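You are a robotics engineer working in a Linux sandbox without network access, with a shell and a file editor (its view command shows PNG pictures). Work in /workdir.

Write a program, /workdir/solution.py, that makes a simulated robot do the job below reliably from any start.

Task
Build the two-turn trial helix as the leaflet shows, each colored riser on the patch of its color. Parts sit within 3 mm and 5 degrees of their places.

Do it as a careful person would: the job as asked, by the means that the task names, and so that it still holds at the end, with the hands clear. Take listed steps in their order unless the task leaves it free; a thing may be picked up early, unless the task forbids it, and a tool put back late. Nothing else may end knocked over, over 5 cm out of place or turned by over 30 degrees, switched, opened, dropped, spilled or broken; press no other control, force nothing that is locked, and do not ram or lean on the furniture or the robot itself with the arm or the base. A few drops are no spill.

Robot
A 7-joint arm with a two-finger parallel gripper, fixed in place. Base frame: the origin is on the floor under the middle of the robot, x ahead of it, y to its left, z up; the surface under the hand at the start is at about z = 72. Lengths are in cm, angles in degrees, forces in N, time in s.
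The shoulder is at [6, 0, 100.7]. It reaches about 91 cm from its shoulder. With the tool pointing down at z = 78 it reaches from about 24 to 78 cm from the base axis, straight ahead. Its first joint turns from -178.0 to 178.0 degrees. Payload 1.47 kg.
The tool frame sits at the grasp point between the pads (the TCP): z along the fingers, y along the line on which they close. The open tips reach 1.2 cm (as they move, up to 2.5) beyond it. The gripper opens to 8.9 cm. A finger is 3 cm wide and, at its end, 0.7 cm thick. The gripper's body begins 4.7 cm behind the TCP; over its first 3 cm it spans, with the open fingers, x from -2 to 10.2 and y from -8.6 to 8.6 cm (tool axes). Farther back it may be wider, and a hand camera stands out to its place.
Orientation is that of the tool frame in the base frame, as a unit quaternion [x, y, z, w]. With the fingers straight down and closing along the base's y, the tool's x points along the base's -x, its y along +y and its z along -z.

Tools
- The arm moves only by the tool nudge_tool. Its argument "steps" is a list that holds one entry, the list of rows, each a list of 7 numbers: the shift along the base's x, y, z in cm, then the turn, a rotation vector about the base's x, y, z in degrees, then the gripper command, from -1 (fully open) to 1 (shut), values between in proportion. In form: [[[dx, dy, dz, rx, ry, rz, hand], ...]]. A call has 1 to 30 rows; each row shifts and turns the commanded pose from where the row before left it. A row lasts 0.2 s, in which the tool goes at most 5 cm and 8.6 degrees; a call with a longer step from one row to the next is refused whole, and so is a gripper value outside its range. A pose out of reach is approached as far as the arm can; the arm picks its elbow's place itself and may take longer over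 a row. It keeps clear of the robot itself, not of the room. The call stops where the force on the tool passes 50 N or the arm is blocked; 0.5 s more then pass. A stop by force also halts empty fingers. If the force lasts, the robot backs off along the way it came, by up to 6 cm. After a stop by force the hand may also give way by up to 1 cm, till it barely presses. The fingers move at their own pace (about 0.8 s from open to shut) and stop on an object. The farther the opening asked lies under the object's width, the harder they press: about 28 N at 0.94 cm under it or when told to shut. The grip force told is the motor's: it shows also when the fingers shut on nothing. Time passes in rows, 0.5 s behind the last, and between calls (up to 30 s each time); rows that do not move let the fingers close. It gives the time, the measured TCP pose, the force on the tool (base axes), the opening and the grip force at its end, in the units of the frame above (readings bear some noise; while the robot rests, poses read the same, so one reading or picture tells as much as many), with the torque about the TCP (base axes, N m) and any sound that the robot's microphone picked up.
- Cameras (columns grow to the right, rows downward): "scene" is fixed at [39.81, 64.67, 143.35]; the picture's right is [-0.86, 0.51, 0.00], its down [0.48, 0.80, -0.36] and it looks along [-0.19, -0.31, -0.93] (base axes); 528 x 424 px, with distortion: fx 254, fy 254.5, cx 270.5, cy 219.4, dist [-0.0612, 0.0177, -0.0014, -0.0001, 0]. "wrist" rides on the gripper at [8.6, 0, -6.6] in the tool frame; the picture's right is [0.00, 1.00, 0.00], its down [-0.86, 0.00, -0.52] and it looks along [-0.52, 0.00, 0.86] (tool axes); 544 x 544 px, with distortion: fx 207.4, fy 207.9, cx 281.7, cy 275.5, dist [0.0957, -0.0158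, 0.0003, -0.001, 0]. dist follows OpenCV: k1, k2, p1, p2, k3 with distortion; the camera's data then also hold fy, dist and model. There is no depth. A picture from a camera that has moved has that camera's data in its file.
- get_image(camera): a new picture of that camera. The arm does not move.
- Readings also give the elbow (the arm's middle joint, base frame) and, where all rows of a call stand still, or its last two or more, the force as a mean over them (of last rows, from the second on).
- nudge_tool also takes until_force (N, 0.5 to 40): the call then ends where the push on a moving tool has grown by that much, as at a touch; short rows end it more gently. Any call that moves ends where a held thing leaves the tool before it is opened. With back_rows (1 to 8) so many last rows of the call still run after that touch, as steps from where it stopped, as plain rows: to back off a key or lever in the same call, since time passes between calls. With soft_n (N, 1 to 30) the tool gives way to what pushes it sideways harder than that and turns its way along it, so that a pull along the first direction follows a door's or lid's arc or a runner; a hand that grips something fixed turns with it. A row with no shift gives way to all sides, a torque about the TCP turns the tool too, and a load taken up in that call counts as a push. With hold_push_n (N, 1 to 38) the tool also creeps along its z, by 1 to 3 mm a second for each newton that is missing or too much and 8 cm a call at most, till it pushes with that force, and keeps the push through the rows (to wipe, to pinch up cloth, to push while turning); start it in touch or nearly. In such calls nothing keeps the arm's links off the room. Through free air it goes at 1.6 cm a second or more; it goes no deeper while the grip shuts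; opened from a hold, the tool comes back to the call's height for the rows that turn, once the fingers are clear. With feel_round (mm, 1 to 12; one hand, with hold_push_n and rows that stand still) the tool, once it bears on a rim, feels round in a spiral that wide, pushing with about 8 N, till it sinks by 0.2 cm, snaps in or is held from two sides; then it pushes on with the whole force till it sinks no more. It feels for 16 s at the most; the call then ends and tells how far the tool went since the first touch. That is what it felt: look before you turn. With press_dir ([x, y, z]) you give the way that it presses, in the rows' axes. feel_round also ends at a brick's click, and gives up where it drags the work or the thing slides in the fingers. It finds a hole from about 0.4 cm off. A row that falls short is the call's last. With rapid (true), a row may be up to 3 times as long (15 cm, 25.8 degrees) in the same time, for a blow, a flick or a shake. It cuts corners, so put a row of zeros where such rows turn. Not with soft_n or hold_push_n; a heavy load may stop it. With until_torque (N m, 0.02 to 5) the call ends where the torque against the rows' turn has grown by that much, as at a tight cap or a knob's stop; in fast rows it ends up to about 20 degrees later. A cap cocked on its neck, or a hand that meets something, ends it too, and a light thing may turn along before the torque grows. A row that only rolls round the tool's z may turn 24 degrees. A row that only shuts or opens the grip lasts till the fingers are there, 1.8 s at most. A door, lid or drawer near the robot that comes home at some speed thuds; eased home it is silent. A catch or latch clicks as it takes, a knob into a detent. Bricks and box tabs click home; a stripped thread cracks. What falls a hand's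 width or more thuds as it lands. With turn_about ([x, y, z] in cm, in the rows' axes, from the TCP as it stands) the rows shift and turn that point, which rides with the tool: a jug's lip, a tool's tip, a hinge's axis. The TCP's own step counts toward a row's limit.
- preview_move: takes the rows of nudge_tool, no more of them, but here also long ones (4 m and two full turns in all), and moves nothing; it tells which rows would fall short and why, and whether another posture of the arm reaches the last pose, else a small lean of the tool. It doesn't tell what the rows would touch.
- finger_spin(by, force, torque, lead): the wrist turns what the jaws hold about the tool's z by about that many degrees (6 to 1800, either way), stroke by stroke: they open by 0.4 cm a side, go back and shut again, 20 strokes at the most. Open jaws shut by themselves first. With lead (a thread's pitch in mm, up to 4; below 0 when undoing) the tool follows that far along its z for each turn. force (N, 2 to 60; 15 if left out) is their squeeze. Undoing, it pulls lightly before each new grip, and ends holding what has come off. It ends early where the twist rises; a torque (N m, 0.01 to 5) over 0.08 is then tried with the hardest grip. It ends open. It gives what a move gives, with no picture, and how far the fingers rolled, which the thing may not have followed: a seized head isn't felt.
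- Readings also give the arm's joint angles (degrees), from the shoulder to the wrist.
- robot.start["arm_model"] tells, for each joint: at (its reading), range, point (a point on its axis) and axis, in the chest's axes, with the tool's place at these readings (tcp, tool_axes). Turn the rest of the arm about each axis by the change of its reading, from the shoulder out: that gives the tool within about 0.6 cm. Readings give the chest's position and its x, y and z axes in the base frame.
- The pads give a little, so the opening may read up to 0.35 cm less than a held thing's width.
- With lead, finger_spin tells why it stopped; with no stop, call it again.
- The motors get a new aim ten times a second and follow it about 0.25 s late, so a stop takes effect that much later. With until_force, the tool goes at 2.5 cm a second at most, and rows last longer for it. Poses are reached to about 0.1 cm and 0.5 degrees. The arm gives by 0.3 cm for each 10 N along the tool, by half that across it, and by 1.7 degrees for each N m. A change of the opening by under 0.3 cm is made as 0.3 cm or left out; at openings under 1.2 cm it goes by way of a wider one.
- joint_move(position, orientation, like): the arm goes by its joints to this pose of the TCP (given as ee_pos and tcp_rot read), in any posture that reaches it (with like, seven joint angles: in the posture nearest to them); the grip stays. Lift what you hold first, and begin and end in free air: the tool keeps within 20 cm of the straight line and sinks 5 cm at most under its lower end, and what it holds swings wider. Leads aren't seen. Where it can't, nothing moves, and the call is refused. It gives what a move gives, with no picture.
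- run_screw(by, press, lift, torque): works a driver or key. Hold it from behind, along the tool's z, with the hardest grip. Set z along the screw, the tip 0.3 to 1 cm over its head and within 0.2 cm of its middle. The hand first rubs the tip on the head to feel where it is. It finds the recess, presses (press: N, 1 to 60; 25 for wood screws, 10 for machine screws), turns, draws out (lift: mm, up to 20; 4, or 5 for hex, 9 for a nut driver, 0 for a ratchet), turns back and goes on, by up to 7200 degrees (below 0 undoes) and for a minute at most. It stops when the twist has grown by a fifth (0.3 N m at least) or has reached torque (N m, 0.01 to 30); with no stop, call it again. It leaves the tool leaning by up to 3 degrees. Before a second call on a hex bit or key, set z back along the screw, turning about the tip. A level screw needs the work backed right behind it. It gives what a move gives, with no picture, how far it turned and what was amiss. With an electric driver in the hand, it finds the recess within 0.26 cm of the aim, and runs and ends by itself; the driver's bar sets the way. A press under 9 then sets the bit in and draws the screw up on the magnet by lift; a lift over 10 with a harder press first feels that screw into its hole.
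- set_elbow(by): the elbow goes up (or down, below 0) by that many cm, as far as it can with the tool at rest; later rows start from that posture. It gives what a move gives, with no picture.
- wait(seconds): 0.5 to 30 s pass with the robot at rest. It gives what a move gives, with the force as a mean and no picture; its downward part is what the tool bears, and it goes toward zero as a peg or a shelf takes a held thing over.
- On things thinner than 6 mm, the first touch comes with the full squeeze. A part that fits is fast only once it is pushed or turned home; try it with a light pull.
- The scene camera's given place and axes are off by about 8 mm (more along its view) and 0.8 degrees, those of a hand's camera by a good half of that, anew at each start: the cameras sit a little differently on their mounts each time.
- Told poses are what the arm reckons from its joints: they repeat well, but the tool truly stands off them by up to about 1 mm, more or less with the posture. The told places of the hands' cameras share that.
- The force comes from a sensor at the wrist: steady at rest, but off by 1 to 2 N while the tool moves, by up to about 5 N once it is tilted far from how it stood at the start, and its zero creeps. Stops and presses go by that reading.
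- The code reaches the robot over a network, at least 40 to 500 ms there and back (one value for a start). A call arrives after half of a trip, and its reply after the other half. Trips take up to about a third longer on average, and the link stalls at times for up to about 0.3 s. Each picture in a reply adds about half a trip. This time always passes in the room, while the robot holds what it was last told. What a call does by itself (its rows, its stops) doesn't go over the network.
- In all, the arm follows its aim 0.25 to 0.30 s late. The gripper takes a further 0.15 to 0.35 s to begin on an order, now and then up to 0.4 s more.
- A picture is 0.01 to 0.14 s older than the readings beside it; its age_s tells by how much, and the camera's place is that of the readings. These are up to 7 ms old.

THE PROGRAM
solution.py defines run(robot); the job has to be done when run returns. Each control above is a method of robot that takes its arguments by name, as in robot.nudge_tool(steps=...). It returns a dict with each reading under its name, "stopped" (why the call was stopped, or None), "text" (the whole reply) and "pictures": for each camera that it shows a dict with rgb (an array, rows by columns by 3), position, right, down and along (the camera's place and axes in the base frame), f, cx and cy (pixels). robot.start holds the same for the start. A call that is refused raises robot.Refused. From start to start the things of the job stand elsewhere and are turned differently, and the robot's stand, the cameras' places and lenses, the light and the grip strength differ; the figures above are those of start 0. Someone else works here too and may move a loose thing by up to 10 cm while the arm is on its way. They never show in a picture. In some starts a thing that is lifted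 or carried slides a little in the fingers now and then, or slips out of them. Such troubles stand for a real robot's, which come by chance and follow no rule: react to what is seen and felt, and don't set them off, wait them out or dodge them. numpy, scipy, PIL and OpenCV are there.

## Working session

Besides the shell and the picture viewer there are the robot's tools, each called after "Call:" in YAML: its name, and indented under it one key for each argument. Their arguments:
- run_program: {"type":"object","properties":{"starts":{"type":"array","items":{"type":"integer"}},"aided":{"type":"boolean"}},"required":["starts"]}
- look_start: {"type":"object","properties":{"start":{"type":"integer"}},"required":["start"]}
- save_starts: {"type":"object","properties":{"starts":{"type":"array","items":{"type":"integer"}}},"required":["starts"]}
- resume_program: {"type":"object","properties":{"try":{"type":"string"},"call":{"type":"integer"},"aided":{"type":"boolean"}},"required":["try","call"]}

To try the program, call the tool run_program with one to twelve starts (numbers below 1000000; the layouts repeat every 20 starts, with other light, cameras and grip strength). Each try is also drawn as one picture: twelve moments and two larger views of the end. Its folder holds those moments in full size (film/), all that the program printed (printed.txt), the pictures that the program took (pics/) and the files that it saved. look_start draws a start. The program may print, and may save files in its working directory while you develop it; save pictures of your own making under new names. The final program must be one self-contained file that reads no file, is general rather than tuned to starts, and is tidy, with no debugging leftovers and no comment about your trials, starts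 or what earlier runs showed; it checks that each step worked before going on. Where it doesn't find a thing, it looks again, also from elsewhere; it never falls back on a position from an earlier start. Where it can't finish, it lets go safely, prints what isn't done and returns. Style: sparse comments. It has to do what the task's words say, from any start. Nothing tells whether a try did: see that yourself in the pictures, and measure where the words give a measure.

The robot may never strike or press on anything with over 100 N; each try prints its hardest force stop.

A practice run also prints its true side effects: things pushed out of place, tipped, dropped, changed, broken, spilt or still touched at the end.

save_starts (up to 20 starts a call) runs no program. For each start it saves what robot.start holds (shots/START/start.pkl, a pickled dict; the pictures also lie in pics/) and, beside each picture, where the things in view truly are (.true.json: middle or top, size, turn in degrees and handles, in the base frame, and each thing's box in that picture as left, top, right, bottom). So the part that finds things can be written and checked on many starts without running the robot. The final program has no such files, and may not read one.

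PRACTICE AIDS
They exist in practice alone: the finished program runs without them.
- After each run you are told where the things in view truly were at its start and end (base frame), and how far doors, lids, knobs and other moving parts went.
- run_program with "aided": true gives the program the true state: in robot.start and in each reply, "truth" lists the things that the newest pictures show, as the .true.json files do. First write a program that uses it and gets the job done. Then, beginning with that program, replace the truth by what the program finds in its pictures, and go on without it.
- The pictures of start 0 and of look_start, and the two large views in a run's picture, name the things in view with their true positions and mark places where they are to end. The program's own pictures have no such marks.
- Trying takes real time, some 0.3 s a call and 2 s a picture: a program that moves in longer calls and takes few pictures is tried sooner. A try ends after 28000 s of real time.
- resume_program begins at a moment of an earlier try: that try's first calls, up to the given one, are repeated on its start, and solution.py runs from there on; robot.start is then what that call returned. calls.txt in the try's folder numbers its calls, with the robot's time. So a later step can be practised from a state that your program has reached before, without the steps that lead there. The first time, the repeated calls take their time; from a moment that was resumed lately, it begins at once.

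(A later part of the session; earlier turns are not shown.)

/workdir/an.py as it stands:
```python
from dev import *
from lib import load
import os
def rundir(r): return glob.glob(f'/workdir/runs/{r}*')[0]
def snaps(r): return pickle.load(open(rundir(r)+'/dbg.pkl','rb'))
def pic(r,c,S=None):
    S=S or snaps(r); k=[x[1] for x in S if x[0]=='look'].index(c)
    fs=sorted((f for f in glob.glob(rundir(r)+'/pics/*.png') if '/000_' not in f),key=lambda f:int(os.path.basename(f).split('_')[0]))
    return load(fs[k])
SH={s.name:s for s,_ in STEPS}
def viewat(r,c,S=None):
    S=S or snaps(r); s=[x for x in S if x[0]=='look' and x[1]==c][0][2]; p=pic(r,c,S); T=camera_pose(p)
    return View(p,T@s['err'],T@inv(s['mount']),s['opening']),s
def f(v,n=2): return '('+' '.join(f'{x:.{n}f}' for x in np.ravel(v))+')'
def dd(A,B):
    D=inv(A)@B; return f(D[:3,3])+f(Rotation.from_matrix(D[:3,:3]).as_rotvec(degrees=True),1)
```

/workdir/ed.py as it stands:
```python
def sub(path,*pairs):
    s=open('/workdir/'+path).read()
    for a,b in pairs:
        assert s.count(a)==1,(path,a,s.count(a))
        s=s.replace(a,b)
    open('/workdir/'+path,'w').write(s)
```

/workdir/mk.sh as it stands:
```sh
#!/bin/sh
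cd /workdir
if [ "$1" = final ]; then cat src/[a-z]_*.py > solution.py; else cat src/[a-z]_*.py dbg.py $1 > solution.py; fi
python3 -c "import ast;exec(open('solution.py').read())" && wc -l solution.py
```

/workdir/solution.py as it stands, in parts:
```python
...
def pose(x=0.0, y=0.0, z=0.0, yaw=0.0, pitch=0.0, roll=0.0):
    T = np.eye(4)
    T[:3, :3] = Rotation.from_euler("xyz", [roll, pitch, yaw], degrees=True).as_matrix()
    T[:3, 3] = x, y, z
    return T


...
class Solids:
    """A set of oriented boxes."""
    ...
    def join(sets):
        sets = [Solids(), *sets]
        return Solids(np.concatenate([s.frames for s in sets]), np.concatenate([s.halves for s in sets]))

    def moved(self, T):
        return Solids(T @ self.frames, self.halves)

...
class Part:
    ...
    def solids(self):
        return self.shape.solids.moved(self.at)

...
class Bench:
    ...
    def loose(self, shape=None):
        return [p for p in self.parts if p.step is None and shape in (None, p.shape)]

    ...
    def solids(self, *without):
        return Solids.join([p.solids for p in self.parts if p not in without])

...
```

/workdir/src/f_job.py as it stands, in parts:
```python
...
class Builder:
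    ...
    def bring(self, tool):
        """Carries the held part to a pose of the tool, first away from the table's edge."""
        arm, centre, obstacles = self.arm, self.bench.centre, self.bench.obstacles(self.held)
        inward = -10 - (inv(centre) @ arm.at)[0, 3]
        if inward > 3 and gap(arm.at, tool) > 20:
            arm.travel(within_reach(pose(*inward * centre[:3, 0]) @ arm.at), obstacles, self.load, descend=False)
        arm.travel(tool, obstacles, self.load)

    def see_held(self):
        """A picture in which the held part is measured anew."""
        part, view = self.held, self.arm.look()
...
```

```bash
cd /workdir && python3 - <<'E'
from ed import sub
sub('src/f_job.py',('''        """Carries the held part to a pose of the tool, first away from the table's edge."""
        arm, centre, obstacles = self.arm, self.bench.centre, self.bench.obstacles(self.held)
''','''        """Carries the held part to a pose of the tool, first away from the table's edge.

        A part that is held off its middle can swing down, so it passes higher over the helix.
        """
        arm, bench, centre = self.arm, self.bench, self.bench.centre
        lever = np.linalg.norm((arm.at @ self.in_hand - arm.at)[:2, 3])
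        helix = bench.solids(*bench.loose()).moved(pose(z=0.6 * lever))
        obstacles = Solids.join([bench.obstacles(self.held), helix])
'''))
E
./mk.sh final && diff solution.py sol_024.py
```

```text
1869 solution.py
1662,1669c1662,1663
<         """Carries the held part to a pose of the tool, first away from the table's edge.
< 
<         A part that is held off its middle can swing down, so it passes higher over the helix.
<         """
<         arm, bench, centre = self.arm, self.bench, self.bench.centre
<         lever = np.linalg.norm((arm.at @ self.in_hand - arm.at)[:2, 3])
<         helix = bench.solids(*bench.loose()).moved(pose(z=0.6 * lever))
<         obstacles = Solids.join([bench.obstacles(self.held), helix])
---
>         """Carries the held part to a pose of the tool, first away from the table's edge."""
>         arm, centre, obstacles = self.arm, self.bench.centre, self.bench.obstacles(self.held)
```

Call:
run_program:
  starts: [129,149,136,156,120,121,122,123,124,125,126,127]

```text
start 129: the program ran to its end; ended at 1033 s after 605 calls; force stops 0; side effects: none; picture: runs/031_start129/film.png
truly, at the start (base frame, cm): helix baseboard middle [48.0, 33.5, 72.8], turned 47.0 degrees; red riser middle [40.1, 25.1, 74.3], turned 137.0 degrees; yellow riser middle [56.3, 25.6, 74.8], turned 47.0 degrees; green riser middle [39.3, 41.7, 75.4], turned 47.0 degrees; blue riser middle [55.9, 41.8, 75.9], turned 137.0 degrees; arch riser middle [10.7, 56.7, 75.2], turned -13.0 degrees; arch riser middle [19.9, 46.4, 75.2], turned -117.0 degrees; arch riser middle [58.1, 12.3, 75.5], turned 42.0 degrees; arch riser middle [62.4, 6.9, 75.5], turned -120.0 degrees; arch riser middle [69.6, -0.2, 75.5], turned 42.0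 degrees; roadbed arc middle [28.6, 55.9, 74.2], turned -46.0 degrees; roadbed arc middle [70.0, 11.6, 74.2], turned -48.0 degrees; roadbed arc middle [33.0, 60.1, 74.2], turned -46.0 degrees; roadbed arc middle [74.5, 15.8, 74.2], turned -48.0 degrees; roadbed arc middle [37.4, 64.3, 74.2], turned -46.0 degrees; roadbed arc middle [79.0, 19.9, 74.2], turned -48.0 degrees
truly, at the end (base frame, cm): helix baseboard middle [48.0, 33.5, 72.8], turned 47.0 degrees; red riser middle [48.4, 21.5, 74.3], turned -88.0 degrees; yellow riser middle [60.1, 33.8, 74.8], turned 2.0 degrees; green riser middle [47.7, 45.5, 75.4], turned 92.0 degrees; blue riser middle [36.1, 33.2, 75.9], turned -178.0 degrees; arch riser middle [48.4, 21.6, 81.6], turned -88.0 degrees; arch riser middle [36.1, 33.2, 80.5], turned -178.0 degrees; arch riser middle [47.8, 45.5, 79.4], turned 92.0 degrees; arch riser middle [60.1, 33.8, 78.3], turned -178.0 degrees; arch riser middle [48.4, 21.6, 77.2], turned 92.0 degrees; roadbed arc middle [55.3, 41.1, 76.4], turned -44.0 degrees; roadbed arc middle [40.9, 25.9, 78.6], turned 137.0 degrees; roadbed arc middle [55.7, 26.3, 75.3], turned -134.0 degrees; roadbed arc middle [40.5, 40.7, 77.5], turned 47.0 degrees; roadbed arc middle [55.7, 26.3, 79.7], turned -134.0 degrees; roadbed arc middle [55.3, 41.2, 80.8], turned -43.0 degrees
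The helix is built.

start 149: the program ran to its end; ended at 946 s after 599 calls; force stops 0; side effects: none; picture: runs/031_start149/film.png
truly, at the start (base frame, cm): helix baseboard middle [48.0, 33.5, 72.8], turned 47.0 degrees; red riser middle [40.1, 25.1, 74.3], turned 137.0 degrees; yellow riser middle [56.3, 25.6, 74.8], turned 47.0 degrees; green riser middle [39.3, 41.7, 75.4], turned 47.0 degrees; blue riser middle [55.9, 41.8, 75.9], turned 137.0 degrees; arch riser middle [10.7, 56.7, 75.2], turned -13.0 degrees; arch riser middle [19.9, 46.4, 75.2], turned -117.0 degrees; arch riser middle [58.1, 12.3, 75.5], turned 42.0 degrees; arch riser middle [62.4, 6.9, 75.5], turned -120.0 degrees; arch riser middle [69.6, -0.2, 75.5], turned 42.0 degrees; roadbed arc middle [28.6, 55.9, 74.2], turned -46.0 degrees; roadbed arc middle [70.0, 11.6, 74.2], turned -48.0 degrees; roadbed arc middle [33.0, 60.1, 74.2], turned -46.0 degrees; roadbed arc middle [74.5, 15.8, 74.2], turned -48.0 degrees; roadbed arc middle [37.4, 64.3, 74.2], turned -46.0 degrees; roadbed arc middle [79.0, 19.9, 74.2], turned -48.0 degrees
truly, at the end (base frame, cm): helix baseboard middle [48.0, 33.5, 72.8], turned 47.0 degrees; red riser middle [48.4, 21.5, 74.3], turned -88.0 degrees; yellow riser middle [60.0, 33.8, 74.8], turned 2.0 degrees; green riser middle [47.7, 45.5, 75.4], turned 92.0 degrees; blue riser middle [36.1, 33.2, 75.9], turned -179.0 degrees; arch riser middle [48.4, 21.6, 81.6], turned -89.0 degrees; arch riser middle [36.1, 33.2, 80.5], turned -179.0 degrees; arch riser middle [60.1, 33.8, 78.3], turned 2.0 degrees; arch riser middle [48.4, 21.6, 77.2], turned -88.0 degrees; arch riser middle [47.8, 45.6, 79.4], turned 92.0 degrees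; roadbed arc middle [55.3, 41.1, 76.4], turned -44.0 degrees; roadbed arc middle [40.9, 25.9, 78.6], turned 137.0 degrees; roadbed arc middle [55.7, 26.3, 75.3], turned -133.0 degrees; roadbed arc middle [40.5, 40.7, 77.5], turned 47.0 degrees; roadbed arc middle [55.7, 26.3, 79.7], turned -134.0 degrees; roadbed arc middle [55.3, 41.1, 80.8], turned -44.0 degrees
The helix is built.

start 136: the program ran to its end; ended at 907 s after 600 calls; force stops 0; side effects: none; picture: runs/031_start136/film.png
truly, at the start (base frame, cm): helix baseboard middle [50.2, 37.5, 72.8], turned -45.0 degrees; red riser middle [42.1, 45.6, 74.3], turned 45.0 degrees; yellow riser middle [42.1, 29.4, 74.8], turned -45.0 degrees; green riser middle [58.7, 46.0, 75.4], turned -45.0 degrees; blue riser middle [58.3, 29.4, 75.9], turned 45.0 degrees; arch riser middle [12.5, 60.0, 75.2], turned -93.0 degrees; arch riser middle [19.0, 48.9, 75.5], turned -100.0 degrees; arch riser middle [56.8, 13.6, 75.5], turned 44.0 degrees; arch riser middle [62.8, 7.5, 75.5], turned 44.0 degrees; arch riser middle [67.3, -1.0, 75.5], turned -68.0 degrees; roadbed arc middle [27.8, 57.0, 74.2], turned -45.0 degrees; roadbed arc middle [68.7, 13.3, 74.2], turned -46.0 degrees; roadbed arc middle [32.1, 61.3, 74.2], turned -45.0 degrees; roadbed arc middle [73.1, 17.6, 74.2], turned -46.0 degrees; roadbed arc middle [36.4, 65.6, 74.2], turned -45.0 degrees; roadbed arc middle [77.4, 21.8, 74.2], turned -46.0 degrees
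truly, at the end (base frame, cm): helix baseboard middle [50.2, 37.5, 72.8], turned -45.0 degrees; yellow riser middle [50.3, 25.5, 74.8], turned 90.0 degrees; green riser middle [62.2, 37.5, 75.4], turned 0.0 degrees; blue riser middle [50.2, 49.5, 75.9], turned 90.0 degrees; arch riser middle [38.3, 37.5, 81.6], turned -179.0 degrees; arch riser middle [38.3, 37.5, 77.2], turned -180.0 degrees; arch riser middle [50.3, 25.5, 78.3], turned 90.0 degrees; arch riser middle [62.3, 37.5, 79.4], turned 0.0 degrees; arch riser middle [50.3, 49.5, 80.5], turned 90.0 degrees; roadbed arc middle [57.7, 30.1, 76.4], turned -135.0 degrees; roadbed arc middle [42.9, 44.9, 78.6], turned 45.0 degrees; roadbed arc middle [42.9, 30.1, 75.3], turned 135.0 degrees; roadbed arc middle [57.7, 45.0, 77.5], turned -45.0 degrees; roadbed arc middle [42.9, 30.1, 79.7], turned 135.0 degrees; roadbed arc middle [57.7, 30.1, 80.8], turned -135.0 degrees; roadbed arc middle [42.9, 44.9, 83.0], turned 45.0 degrees
The helix is built.

start 156: the program ran to its end; ended at 838 s after 570 calls; force stops 0; side effects: none; picture: runs/031_start156/film.png
truly, at the start (base frame, cm): helix baseboard middle [50.2, 37.5, 72.8], turned -45.0 degrees; red riser middle [42.1, 45.6, 74.3], turned 45.0 degrees; yellow riser middle [42.1, 29.4, 74.8], turned -45.0 degrees; green riser middle [58.7, 46.0, 75.4], turned -45.0 degrees; blue riser middle [58.3, 29.4, 75.9], turned 45.0 degrees; arch riser middle [12.5, 60.0, 75.2], turned -93.0 degrees; arch riser middle [19.0, 48.9, 75.5], turned -100.0 degrees; arch riser middle [56.8, 13.6, 75.5], turned 44.0 degrees; arch riser middle [62.8, 7.5, 75.5], turned 44.0 degrees; arch riser middle [67.3, -1.0, 75.5], turned -68.0 degrees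; roadbed arc middle [27.8, 57.0, 74.2], turned -45.0 degrees; roadbed arc middle [68.7, 13.3, 74.2], turned -46.0 degrees; roadbed arc middle [32.1, 61.3, 74.2], turned -45.0 degrees; roadbed arc middle [73.1, 17.6, 74.2], turned -46.0 degrees; roadbed arc middle [36.4, 65.6, 74.2], turned -45.0 degrees; roadbed arc middle [77.4, 21.8, 74.2], turned -46.0 degrees
truly, at the end (base frame, cm): helix baseboard middle [50.2, 37.5, 72.8], turned -45.0 degrees; yellow riser middle [50.2, 25.5, 74.8], turned 90.0 degrees; green riser middle [62.2, 37.5, 75.4], turned 0.0 degrees; blue riser middle [50.2, 49.5, 75.9], turned 90.0 degrees; arch riser middle [38.2, 37.6, 81.6], turned -180.0 degrees; arch riser middle [38.2, 37.6, 77.2], turned -180.0 degrees; arch riser middle [50.2, 25.5, 78.3], turned 90.0 degrees; arch riser middle [62.3, 37.5, 79.4], turned 0.0 degrees; arch riser middle [50.2, 49.5, 80.5], turned 90.0 degrees; roadbed arc middle [57.7, 30.1, 76.4], turned -135.0 degrees; roadbed arc middle [42.8, 45.0, 78.6], turned 45.0 degrees; roadbed arc middle [42.8, 30.1, 75.3], turned 135.0 degrees; roadbed arc middle [57.6, 44.9, 77.5], turned -45.0 degrees; roadbed arc middle [42.8, 30.1, 79.7], turned 135.0 degrees; roadbed arc middle [57.7, 30.1, 80.8], turned -135.0 degrees; roadbed arc middle [42.8, 45.0, 83.0], turned 45.0 degrees
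The helix is built.

start 120: the program ran to its end; ended at 1093 s after 599 calls; force stops 0; side effects: none; picture: runs/031_start120/film.png
truly, at the start (base frame, cm): helix baseboard middle [42.8, 31.0, 72.8], turned -45.0 degrees; red riser middle [34.7, 39.1, 74.3], turned 45.0 degrees; yellow riser middle [34.7, 22.9, 74.8], turned -45.0 degrees; green riser middle [51.4, 39.4, 75.4], turned -45.0 degrees; blue riser middle [50.9, 22.8, 75.9], turned 45.0 degrees; arch riser middle [6.0, 48.1, 75.5], turned 50.0 degrees; arch riser middle [12.5, 42.6, 75.5], turned 50.0 degrees; arch riser middle [48.7, 5.0, 75.5], turned 39.0 degrees; arch riser middle [55.9, 0.7, 75.5], turned 45.0 degrees; arch riser middle [60.8, -9.6, 75.2], turned -166.0 degrees; roadbed arc middle [17.9, 48.9, 74.2], turned -40.0 degrees; roadbed arc middle [61.7, 6.6, 74.2], turned -45.0 degrees; roadbed arc middle [21.8, 53.5, 74.2], turned -40.0 degrees; roadbed arc middle [66.0, 10.9, 74.2], turned -45.0 degrees; roadbed arc middle [25.8, 58.2, 74.2], turned -40.0 degrees; roadbed arc middle [70.3, 15.2, 74.2], turned -45.0 degrees
truly, at the end (base frame, cm): helix baseboard middle [42.9, 31.0, 72.8], turned -45.0 degrees; yellow riser middle [42.8, 19.0, 74.8], turned 89.0 degrees; green riser middle [54.9, 30.9, 75.4], turned 0.0 degrees; blue riser middle [42.9, 43.0, 75.9], turned 89.0 degrees; arch riser middle [42.9, 43.0, 80.5], turned 89.0 degrees; arch riser middle [30.9, 31.1, 77.2], turned 0.0 degrees; arch riser middle [42.8, 19.0, 78.3], turned 89.0 degrees; arch riser middle [54.9, 30.9, 79.4], turned 0.0 degrees; arch riser middle [31.0, 31.2, 81.6], turned 180.0 degrees; roadbed arc middle [50.3, 23.6, 76.4], turned -135.0 degrees;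 roadbed arc middle [50.3, 23.5, 80.8], turned -135.0 degrees; roadbed arc middle [35.5, 38.5, 78.6], turned 45.0 degrees; roadbed arc middle [35.5, 38.5, 83.0], turned 45.0 degrees; roadbed arc middle [50.3, 38.4, 77.5], turned -45.0 degrees; roadbed arc middle [50.4, 38.4, 81.9], turned -45.0 degrees; roadbed arc middle [35.4, 23.7, 75.3], turned 135.0 degrees
The helix is built.

start 121: the program ran to its end; ended at 927 s after 588 calls; force stops 0; side effects: none; picture: runs/031_start121/film.png
truly, at the start (base frame, cm): helix baseboard middle [38.6, 33.8, 72.8], turned -42.0 degrees; red riser middle [30.0, 41.5, 74.3], turned 48.0 degrees; yellow riser middle [30.9, 25.2, 74.8], turned -42.0 degrees; green riser middle [46.6, 42.7, 75.4], turned -42.0 degrees; blue riser middle [47.2, 26.1, 75.9], turned 48.0 degrees; arch riser middle [3.7, 48.7, 75.2], turned -133.0 degrees; arch riser middle [9.9, 46.7, 75.5], turned 45.0 degrees; arch riser middle [45.5, 10.4, 75.5], turned 42.0 degrees; arch riser middle [51.2, 4.1, 75.5], turned 42.0 degrees; arch riser middle [56.9, -2.2, 75.5], turned 42.0 degrees; roadbed arc middle [15.7, 52.5, 74.2], turned -45.0 degrees; roadbed arc middle [57.3, 9.6, 74.2], turned -48.0 degrees; roadbed arc middle [20.1, 56.9, 74.2], turned -45.0 degrees; roadbed arc middle [61.9, 13.7, 74.2], turned -48.0 degrees; roadbed arc middle [24.4, 61.2, 74.2], turned -45.0 degrees; roadbed arc middle [66.4, 17.8, 74.2], turned -48.0 degrees
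truly, at the end (base frame, cm): helix baseboard middle [38.6, 33.8, 72.8], turned -42.0 degrees; red riser middle [26.6, 33.2, 74.3], turned 3.0 degrees; yellow riser middle [39.3, 21.9, 74.8], turned 93.0 degrees; green riser middle [50.6, 34.5, 75.4], turned 3.0 degrees; blue riser middle [38.0, 45.8, 75.9], turned 93.0 degrees; arch riser middle [26.7, 33.3, 81.6], turned -177.0 degrees; arch riser middle [38.0, 45.9, 80.5], turned 93.0 degrees; arch riser middle [26.7, 33.2, 77.2], turned 3.0 degrees; arch riser middle [39.3, 21.9, 78.3], turned 93.0 degrees; arch riser middle [50.7, 34.5, 79.4], turned 3.0 degrees; roadbed arc middle [46.4, 26.8, 80.8], turned -132.0 degrees; roadbed arc middle [45.6, 41.6, 77.5], turned -42.0 degrees; roadbed arc middle [30.8, 41.0, 83.0], turned 48.0 degrees; roadbed arc middle [31.7, 26.1, 79.7], turned 138.0 degrees; roadbed arc middle [45.7, 41.7, 81.9], turned -42.0 degrees; roadbed arc middle [30.9, 40.9, 78.6], turned 48.0 degrees
The helix is built.

start 122: the program ran to its end; ended at 936 s after 579 calls; force stops 0; side effects: none; picture: runs/031_start122/film.png
truly, at the start (base frame, cm): helix baseboard middle [43.9, 30.3, 72.8], turned -44.0 degrees; red riser middle [35.6, 38.3, 74.3], turned 46.0 degrees; yellow riser middle [36.0, 22.0, 74.8], turned -44.0 degrees; green riser middle [52.2, 39.0, 75.4], turned -44.0 degrees; blue riser middle [52.2, 22.4, 75.9], turned 46.0 degrees; arch riser middle [2.9, 55.0, 75.2], turned 22.0 degrees; arch riser middle [9.7, 42.5, 75.2], turned -121.0 degrees; arch riser middle [49.8, 6.7, 75.5], turned 45.0 degrees; arch riser middle [57.9, -2.2, 75.5], turned -148.0 degrees; arch riser middle [63.9, -8.5, 75.2], turned -8.0 degrees; roadbed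 arc middle [19.3, 49.0, 74.2], turned -45.0 degrees; roadbed arc middle [61.7, 6.6, 74.2], turned -45.0 degrees; roadbed arc middle [23.6, 53.3, 74.2], turned -45.0 degrees; roadbed arc middle [66.0, 10.9, 74.2], turned -45.0 degrees; roadbed arc middle [27.9, 57.6, 74.2], turned -45.0 degrees; roadbed arc middle [70.3, 15.2, 74.2], turned -45.0 degrees
truly, at the end (base frame, cm): helix baseboard middle [43.9, 30.3, 72.8], turned -44.0 degrees; red riser middle [32.0, 30.0, 74.3], turned 1.0 degrees; yellow riser middle [44.2, 18.4, 74.8], turned 91.0 degrees; green riser middle [55.9, 30.7, 75.4], turned 1.0 degrees; blue riser middle [43.6, 42.4, 75.9], turned 91.0 degrees; arch riser middle [32.0, 30.0, 81.6], turned 2.0 degrees; arch riser middle [43.6, 42.3, 80.5], turned -89.0 degrees; arch riser middle [32.0, 30.0, 77.2], turned 1.0 degrees; arch riser middle [44.3, 18.4, 78.3], turned -89.0 degrees; arch riser middle [56.0, 30.6, 79.4], turned 2.0 degrees; roadbed arc middle [36.4, 37.5, 83.0], turned 47.0 degrees; roadbed arc middle [36.3, 37.5, 78.6], turned 47.0 degrees; roadbed arc middle [51.2, 37.9, 81.9], turned -43.0 degrees; roadbed arc middle [51.1, 37.9, 77.5], turned -43.0 degrees; roadbed arc middle [51.6, 23.1, 76.4], turned -134.0 degrees; roadbed arc middle [51.6, 23.2, 80.8], turned -134.0 degrees
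The helix is built.

start 123: the program ran to its end; ended at 992 s after 626 calls; force stops 0; side effects: none; picture: runs/031_start123/film.png
truly, at the start (base frame, cm): helix baseboard middle [43.1, 37.5, 72.8], turned -45.0 degrees; red riser middle [35.0, 45.6, 74.3], turned 45.0 degrees; yellow riser middle [35.0, 29.3, 74.8], turned -45.0 degrees; green riser middle [51.6, 46.0, 75.4], turned -45.0 degrees; blue riser middle [51.3, 29.3, 75.9], turned 45.0 degrees; arch riser middle [2.3, 56.9, 75.2], turned -53.0 degrees; arch riser middle [14.5, 46.1, 75.5], turned -165.0 degrees; arch riser middle [50.6, 12.1, 75.5], turned 47.0 degrees; arch riser middle [55.3, 2.4, 75.2], turned -125.0 degrees; arch riser middle [63.0, 0.5, 75.5], turned 47.0 degrees; roadbed arc middle [19.5, 56.6, 74.2], turned -48.0 degrees; roadbed arc middle [62.5, 12.4, 74.2], turned -43.0 degrees; roadbed arc middle [24.0, 60.7, 74.2], turned -48.0 degrees; roadbed arc middle [66.6, 16.8, 74.2], turned -43.0 degrees; roadbed arc middle [28.5, 64.8, 74.2], turned -48.0 degrees; roadbed arc middle [70.8, 21.3, 74.2], turned -43.0 degrees
truly, at the end (base frame, cm): helix baseboard middle [43.2, 37.5, 72.8], turned -45.0 degrees; red riser middle [31.2, 37.5, 74.3], turned 0.0 degrees; yellow riser middle [43.2, 25.5, 74.8], turned -90.0 degrees; green riser middle [55.2, 37.5, 75.4], turned 180.0 degrees; blue riser middle [43.2, 49.5, 75.9], turned 90.0 degrees; arch riser middle [43.2, 49.5, 80.5], turned -90.0 degrees; arch riser middle [55.2, 37.5, 79.4], turned 180.0 degrees; arch riser middle [31.2, 37.5, 77.2], turned 0.0 degrees; arch riser middle [31.2, 37.6, 81.6], turned 180.0 degrees; arch riser middle [43.2, 25.5, 78.3], turned 90.0 degrees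; roadbed arc middle [50.6, 30.1, 76.4], turned -135.0 degrees; roadbed arc middle [35.8, 30.1, 79.7], turned 135.0 degrees; roadbed arc middle [35.8, 30.1, 75.3], turned 135.0 degrees; roadbed arc middle [50.6, 30.1, 80.8], turned -135.0 degrees; roadbed arc middle [50.6, 44.9, 77.5], turned -45.0 degrees; roadbed arc middle [50.6, 44.9, 81.9], turned -45.0 degrees
The helix is built.

start 124: the program ran to its end; ended at 962 s after 596 calls; force stops 0; side effects: none; picture: runs/031_start124/film.png
truly, at the start (base frame, cm): helix baseboard middle [49.2, 23.1, 72.8], turned -44.0 degrees; red riser middle [40.8, 31.0, 74.3], turned 46.0 degrees; yellow riser middle [41.2, 14.8, 74.8], turned -44.0 degrees; green riser middle [57.4, 31.8, 75.4], turned -44.0 degrees; blue riser middle [57.5, 15.2, 75.9], turned 46.0 degrees; arch riser middle [13.6, 41.2, 75.5], turned 45.0 degrees; arch riser middle [19.6, 35.1, 75.5], turned 45.0 degrees; arch riser middle [56.9, -0.3, 75.5], turned 45.0 degrees; arch riser middle [61.6, -6.6, 75.5], turned -67.0 degrees; arch riser middle [67.0, -14.9, 75.2], turned -142.0 degrees; roadbed arc middle [25.5, 41.0, 74.2], turned -45.0 degrees; roadbed arc middle [68.8, -0.5, 74.2], turned -45.0 degrees; roadbed arc middle [29.8, 45.2, 74.2], turned -45.0 degrees; roadbed arc middle [73.1, 3.8, 74.2], turned -45.0 degrees; roadbed arc middle [34.2, 49.5, 74.2], turned -45.0 degrees; roadbed arc middle [77.4, 8.2, 74.2], turned -45.0 degrees
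truly, at the end (base frame, cm): helix baseboard middle [49.2, 23.1, 72.8], turned -44.0 degrees; red riser middle [37.2, 22.8, 74.3], turned 1.0 degrees; yellow riser middle [49.4, 11.1, 74.8], turned 91.0 degrees; green riser middle [61.2, 23.4, 75.4], turned 1.0 degrees; blue riser middle [48.9, 35.1, 75.9], turned 91.0 degrees; arch riser middle [49.5, 11.1, 78.3], turned 91.0 degrees; arch riser middle [37.2, 22.9, 77.2], turned 1.0 degrees; arch riser middle [48.9, 35.1, 80.5], turned 91.0 degrees; arch riser middle [61.2, 23.4, 79.4], turned 1.0 degrees; arch riser middle [37.3, 22.9, 81.6], turned -178.0 degrees; roadbed arc middle [41.6, 30.3, 83.0], turned 46.0 degrees; roadbed arc middle [42.0, 15.6, 79.7], turned 136.0 degrees; roadbed arc middle [56.4, 30.6, 81.9], turned -44.0 degrees; roadbed arc middle [41.6, 30.4, 78.6], turned 46.0 degrees; roadbed arc middle [56.8, 15.8, 80.8], turned -134.0 degrees; roadbed arc middle [56.8, 15.9, 76.4], turned -133.0 degrees
The helix is built.

start 125: the program ran to its end; ended at 975 s after 612 calls; force stops 0; side effects: none; picture: runs/031_start125/film.png
truly, at the start (base frame, cm): helix baseboard middle [38.9, 33.5, 72.8], turned -43.0 degrees; red riser middle [30.4, 41.3, 74.3], turned 47.0 degrees; yellow riser middle [31.1, 25.1, 74.8], turned -43.0 degrees; green riser middle [47.0, 42.4, 75.4], turned -43.0 degrees; blue riser middle [47.3, 25.7, 75.9], turned 47.0 degrees; arch riser middle [9.9, 68.3, 74.9], turned -137.0 degrees; arch riser middle [5.7, 52.9, 75.5], turned -45.0 degrees; arch riser middle [44.6, 8.8, 75.5], turned -59.0 degrees; arch riser middle [52.0, 1.0, 75.5], turned 7.0 degrees; arch riser middle [57.9, -5.8, 75.2], turned 54.0 degrees; roadbed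 arc middle [15.8, 52.5, 74.2], turned -45.0 degrees; roadbed arc middle [58.2, 10.1, 74.2], turned -45.0 degrees; roadbed arc middle [20.1, 56.8, 74.2], turned -45.0 degrees; roadbed arc middle [62.5, 14.4, 74.2], turned -45.0 degrees; roadbed arc middle [24.4, 61.2, 74.2], turned -45.0 degrees; roadbed arc middle [66.8, 18.7, 74.2], turned -45.0 degrees
truly, at the end (base frame, cm): helix baseboard middle [38.9, 33.5, 72.8], turned -43.0 degrees; red riser middle [27.0, 33.0, 74.3], turned 2.0 degrees; yellow riser middle [39.4, 21.6, 74.8], turned 92.0 degrees; green riser middle [50.9, 34.1, 75.4], turned 2.0 degrees; blue riser middle [38.4, 45.6, 75.9], turned 92.0 degrees; arch riser middle [51.0, 34.1, 79.4], turned -178.0 degrees; arch riser middle [27.0, 33.1, 81.6], turned -178.0 degrees; arch riser middle [39.5, 21.6, 78.3], turned 92.0 degrees; arch riser middle [27.0, 33.0, 77.2], turned 2.0 degrees; arch riser middle [38.4, 45.6, 80.5], turned 92.0 degrees; roadbed arc middle [31.2, 40.7, 83.0], turned 48.0 degrees; roadbed arc middle [46.7, 26.5, 80.8], turned -133.0 degrees; roadbed arc middle [46.1, 41.3, 81.9], turned -43.0 degrees; roadbed arc middle [31.9, 25.9, 79.7], turned 138.0 degrees; roadbed arc middle [46.1, 41.3, 77.5], turned -43.0 degrees; roadbed arc middle [31.2, 40.7, 78.6], turned 48.0 degrees
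Trying again: the arch riser is no longer in its place.
The helix is built.

start 126: the program ran to its end; ended at 1013 s after 638 calls; force stops 0; side effects: none; picture: runs/031_start126/film.png
truly, at the start (base frame, cm): helix baseboard middle [50.3, 23.3, 72.8], turned -44.0 degrees; red riser middle [42.1, 31.4, 74.3], turned 46.0 degrees; yellow riser middle [42.3, 15.1, 74.8], turned -44.0 degrees; green riser middle [58.7, 31.9, 75.4], turned -44.0 degrees; blue riser middle [58.5, 15.3, 75.9], turned 46.0 degrees; arch riser middle [12.9, 42.2, 75.5], turned 48.0 degrees; arch riser middle [20.5, 36.1, 75.5], turned 45.0 degrees; arch riser middle [56.6, -2.3, 75.5], turned 142.0 degrees; arch riser middle [62.3, -7.2, 75.5], turned 44.0 degrees; arch riser middle [68.2, -13.3, 75.5], turned 44.0 degrees; roadbed arc middle [26.4, 41.9, 74.2], turned -45.0 degrees; roadbed arc middle [68.3, -1.5, 74.2], turned -46.0 degrees; roadbed arc middle [30.7, 46.3, 74.2], turned -45.0 degrees; roadbed arc middle [72.6, 2.8, 74.2], turned -46.0 degrees; roadbed arc middle [35.0, 50.6, 74.2], turned -45.0 degrees; roadbed arc middle [77.0, 7.0, 74.2], turned -46.0 degrees
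truly, at the end (base frame, cm): helix baseboard middle [50.3, 23.3, 72.8], turned -44.0 degrees; red riser middle [38.4, 23.2, 74.3], turned 1.0 degrees; yellow riser middle [50.5, 11.3, 74.8], turned 91.0 degrees; green riser middle [62.4, 23.5, 75.4], turned 0.0 degrees; blue riser middle [50.2, 35.3, 75.9], turned 90.0 degrees; arch riser middle [62.4, 23.5, 79.4], turned 0.0 degrees; arch riser middle [38.4, 23.1, 77.2], turned 0.0 degrees; arch riser middle [50.5, 11.4, 78.3], turned -89.0 degrees; arch riser middle [38.4, 23.2, 81.6], turned 0.0 degrees; arch riser middle [50.2, 35.3, 80.5], turned 90.0 degrees; roadbed arc middle [57.8, 16.0, 76.4], turned -134.0 degrees; roadbed arc middle [42.9, 30.7, 83.0], turned 46.0 degrees; roadbed arc middle [42.8, 30.6, 78.6], turned 46.0 degrees; roadbed arc middle [57.7, 30.8, 81.9], turned -44.0 degrees; roadbed arc middle [57.7, 30.8, 77.5], turned -44.0 degrees; roadbed arc middle [43.1, 15.8, 79.7], turned 136.0 degrees
Trying again: the part has slipped out of the fingers.
Trying again: the part has slipped out of the fingers.
The helix is built.

start 127: the program ran to its end; ended at 934 s after 593 calls; force stops 0; side effects: none; picture: runs/031_start127/film.png
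truly, at the start (base frame, cm): helix baseboard middle [47.8, 33.9, 72.8], turned -47.0 degrees; red riser middle [39.9, 42.2, 74.3], turned 43.0 degrees; yellow riser middle [39.4, 26.0, 74.8], turned -47.0 degrees; green riser middle [56.5, 42.1, 75.4], turned -47.0 degrees; blue riser middle [55.6, 25.5, 75.9], turned 43.0 degrees; arch riser middle [9.9, 64.2, 75.2], turned -17.0 degrees; arch riser middle [5.2, 54.1, 75.2], turned -23.0 degrees; arch riser middle [53.4, 10.3, 75.5], turned 45.0 degrees; arch riser middle [57.1, 2.7, 75.5], turned -61.0 degrees; arch riser middle [66.0, -2.3, 75.5], turned 108.0 degrees; roadbed arc middle [21.4, 53.4, 74.2], turned -45.0 degrees; roadbed arc middle [65.3, 10.1, 74.2], turned -45.0 degrees; roadbed arc middle [25.7, 57.7, 74.2], turned -45.0 degrees; roadbed arc middle [69.6, 14.4, 74.2], turned -45.0 degrees; roadbed arc middle [30.0, 62.1, 74.2], turned -45.0 degrees; roadbed arc middle [73.9, 18.8, 74.2], turned -45.0 degrees
truly, at the end (base frame, cm): helix baseboard middle [47.8, 33.9, 72.8], turned -47.0 degrees; yellow riser middle [47.5, 21.9, 74.8], turned 88.0 degrees; green riser middle [59.8, 33.5, 75.4], turned -2.0 degrees; blue riser middle [48.2, 45.9, 75.9], turned 88.0 degrees; arch riser middle [35.9, 34.3, 81.6], turned -1.0 degrees; arch riser middle [48.2, 45.9, 80.5], turned -92.0 degrees; arch riser middle [35.9, 34.3, 77.2], turned -1.0 degrees; arch riser middle [47.4, 21.9, 78.3], turned 88.0 degrees; arch riser middle [59.8, 33.5, 79.4], turned 178.0 degrees; roadbed arc middle [40.2, 26.8, 79.7], turned 133.0 degrees; roadbed arc middle [40.7, 41.6, 78.6], turned 43.0 degrees; roadbed arc middle [55.0, 26.2, 80.8], turned -137.0 degrees; roadbed arc middle [55.5, 41.1, 77.5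], turned -47.0 degrees; roadbed arc middle [55.5, 41.1, 81.9], turned -47.0 degrees; roadbed arc middle [40.2, 26.8, 75.3], turned 133.0 degrees; roadbed arc middle [40.7, 41.6, 83.0], turned 43.0 degrees
The helix is built.
```

```bash
cd /workdir && export OMP_NUM_THREADS=1 OPENBLAS_NUM_THREADS=1 && cp solution.py sol_031.py && cat t_end.py && python3 t_end.py 031 129:48.0,33.5,272 149:48.0,33.5,272 136:50.2,37.5,180 156:50.2,37.5,180 120:42.9,31.0,180 121:38.6,33.8,183 122:43.9,30.3,181 123:43.2,37.5,180 124:49.2,23.1,181 125:38.9,33.5,182 126:50.3,23.3,181 127:47.8,33.9,178
```

```text
# independent look at feeder and bumper in final-build runs: python3 t_end.py RUN start:x,y,yaw ...
from an import *
class A: pass
def run_views(r):
    fs=sorted((f for f in glob.glob(rundir(r)+'/pics/*_wrist.png') if '/000_' not in f),key=lambda f:int(os.path.basename(f).split('_')[0]))
    return fs
ims=[]
for arg in sys.argv[2:]:
    st,rest=arg.split(':'); x,y,yaw=map(float,rest.split(','))   # true board middle and the direction to the red riser
    r=f'{sys.argv[1]}_start{st}'; fs=run_views(r); board=pose(x,y,72.9,yaw)
    js=[json.load(open(f[:-4]+'.json')) for f in fs]
    tools=[camera_pose(j)@inv(CAMERA_MOUNT) for j in js]
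    def view(i,op=FULL_OPENING): p=load(fs[i]); return View(p,camera_pose(p),tools[i],op)
    # calibrate on the first near views
    arm=A(); arm.mount_error=np.eye(4); b=Bench(arm); vs=[view(i) for i in range(14)]
    assert b.calibrate(board,vs[:4])
    for v in vs[4:]: v.camera=v.camera@arm.mount_error
    b.calibrate(b.board,vs); err=arm.mount_error
    def cview(i): v=view(i); v.camera=v.camera@err; return v
    P=[Part(s,b.board@h) for s,h in STEPS]
    for n in (7,18):
        shape,home=STEPS[n]; at=b.board@home
        if n==18: cand=list(range(len(fs)-7,len(fs))); others=Solids.join([p.solids for p in P[:18]])
        else:
            others=Solids.join([p.solids for p in P[:7]])
            near=[i for i in range(30,len(fs)) if 3<tools[i][2,3]-at[2,3]<11 and np.linalg.norm(tools[i][:2,3]-at[:2,3])<4]
            sc=[(lambda s:s.score*tint(shape,s.at,[v],others)*(s.count>40))(track(shape,at,[v],others,(.1,.1,.1,1,1,3),8)) for v in map(cview,near)]
            cand=[near[int(np.argmax(sc))]]
        vs=[cview(i) for i in cand]; vs=best_views(vs,at[:3,3],4) if n==18 else vs
        b.parts=[Part(p.shape,p.at) for p in P[:n]]
        for k,p in enumerate(b.parts): p.step=k
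        m=b.fit_board(vs,at[:3,3],looseness=2); at=m.at@at; others=others.moved(m.at)
        s=track(shape,at,vs,others,(.3,.3,.3 if n==18 else .05,1,1,6),8)
        print(st,shape.name[:6],'%.2f/%d'%(s.score,s.count),dd(at,s.at))
        v=vs[0]; c=np.linalg.norm(v.camera[:3,3]-at[:3,3]); h=int(900/c)
        im=draw(v,[],s=3,crop=(at[:3,3],h)).copy(); im=cv2.resize(im,(256,256),interpolation=cv2.INTER_AREA); cv2.putText(im,st,(3,14),0,.5,(255,255,0),1); ims.append(im)
sheet(ims,'v/a.png',6,256)
129 feeder 0.92/87 (-0.04 0.02 0.00)(-0.2 -0.0 0.3)
129 track  0.75/422 (-0.08 0.05 -0.00)(0.1 -0.3 -0.5)
149 feeder 0.89/86 (-0.04 0.03 -0.00)(-0.2 -0.0 -0.1)
149 track  0.78/395 (-0.00 0.02 0.05)(0.2 -0.2 -0.3)
136 feeder 0.90/107 (-0.01 -0.03 0.00)(0.0 -0.0 0.3)
136 track  0.83/425 (-0.00 -0.00 -0.03)(0.0 0.0 0.2)
156 feeder 0.84/107 (-0.04 -0.04 -0.00)(0.2 -0.1 0.2)
156 track  0.80/396 (0.07 -0.08 -0.06)(-0.0 0.1 -0.5)
120 feeder 0.67/107 (0.01 0.10 0.03)(-0.1 0.0 -0.1)
120 track  0.72/354 (-0.06 -0.09 -0.01)(0.5 -0.4 0.9)
121 feeder 0.78/107 (0.02 -0.04 -0.01)(0.1 -0.0 -0.1)
121 track  0.71/434 (-0.04 -0.06 -0.01)(0.3 -0.3 -0.0)
122 feeder 0.90/107 (0.01 0.00 -0.00)(0.4 -0.0 0.6)
122 track  0.80/449 (-0.05 -0.00 0.04)(0.6 0.0 -0.2)
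123 feeder 0.86/107 (0.06 -0.03 -0.00)(0.4 -0.0 0.9)
123 track  0.82/387 (-0.04 -0.06 -0.00)(0.1 -0.1 -0.2)
124 feeder 0.85/107 (-0.03 -0.06 -0.01)(0.3 -0.0 0.4)
124 track  0.73/414 (-0.07 0.00 -0.00)(0.5 0.1 0.7)
125 feeder 0.85/107 (-0.01 -0.04 -0.01)(0.3 -0.0 0.6)
125 track  0.75/410 (-0.01 -0.04 0.01)(0.3 -0.2 0.2)
126 feeder 0.86/86 (-0.04 0.03 -0.00)(-0.1 0.0 0.5)
126 track  0.69/452 (0.02 -0.02 -0.01)(-0.1 -0.1 -0.6)
127 feeder 0.90/107 (0.08 -0.02 -0.01)(0.1 -0.1 -0.0)
127 track  0.82/373 (-0.02 0.02 -0.02)(0.2 0.0 -0.0)
```

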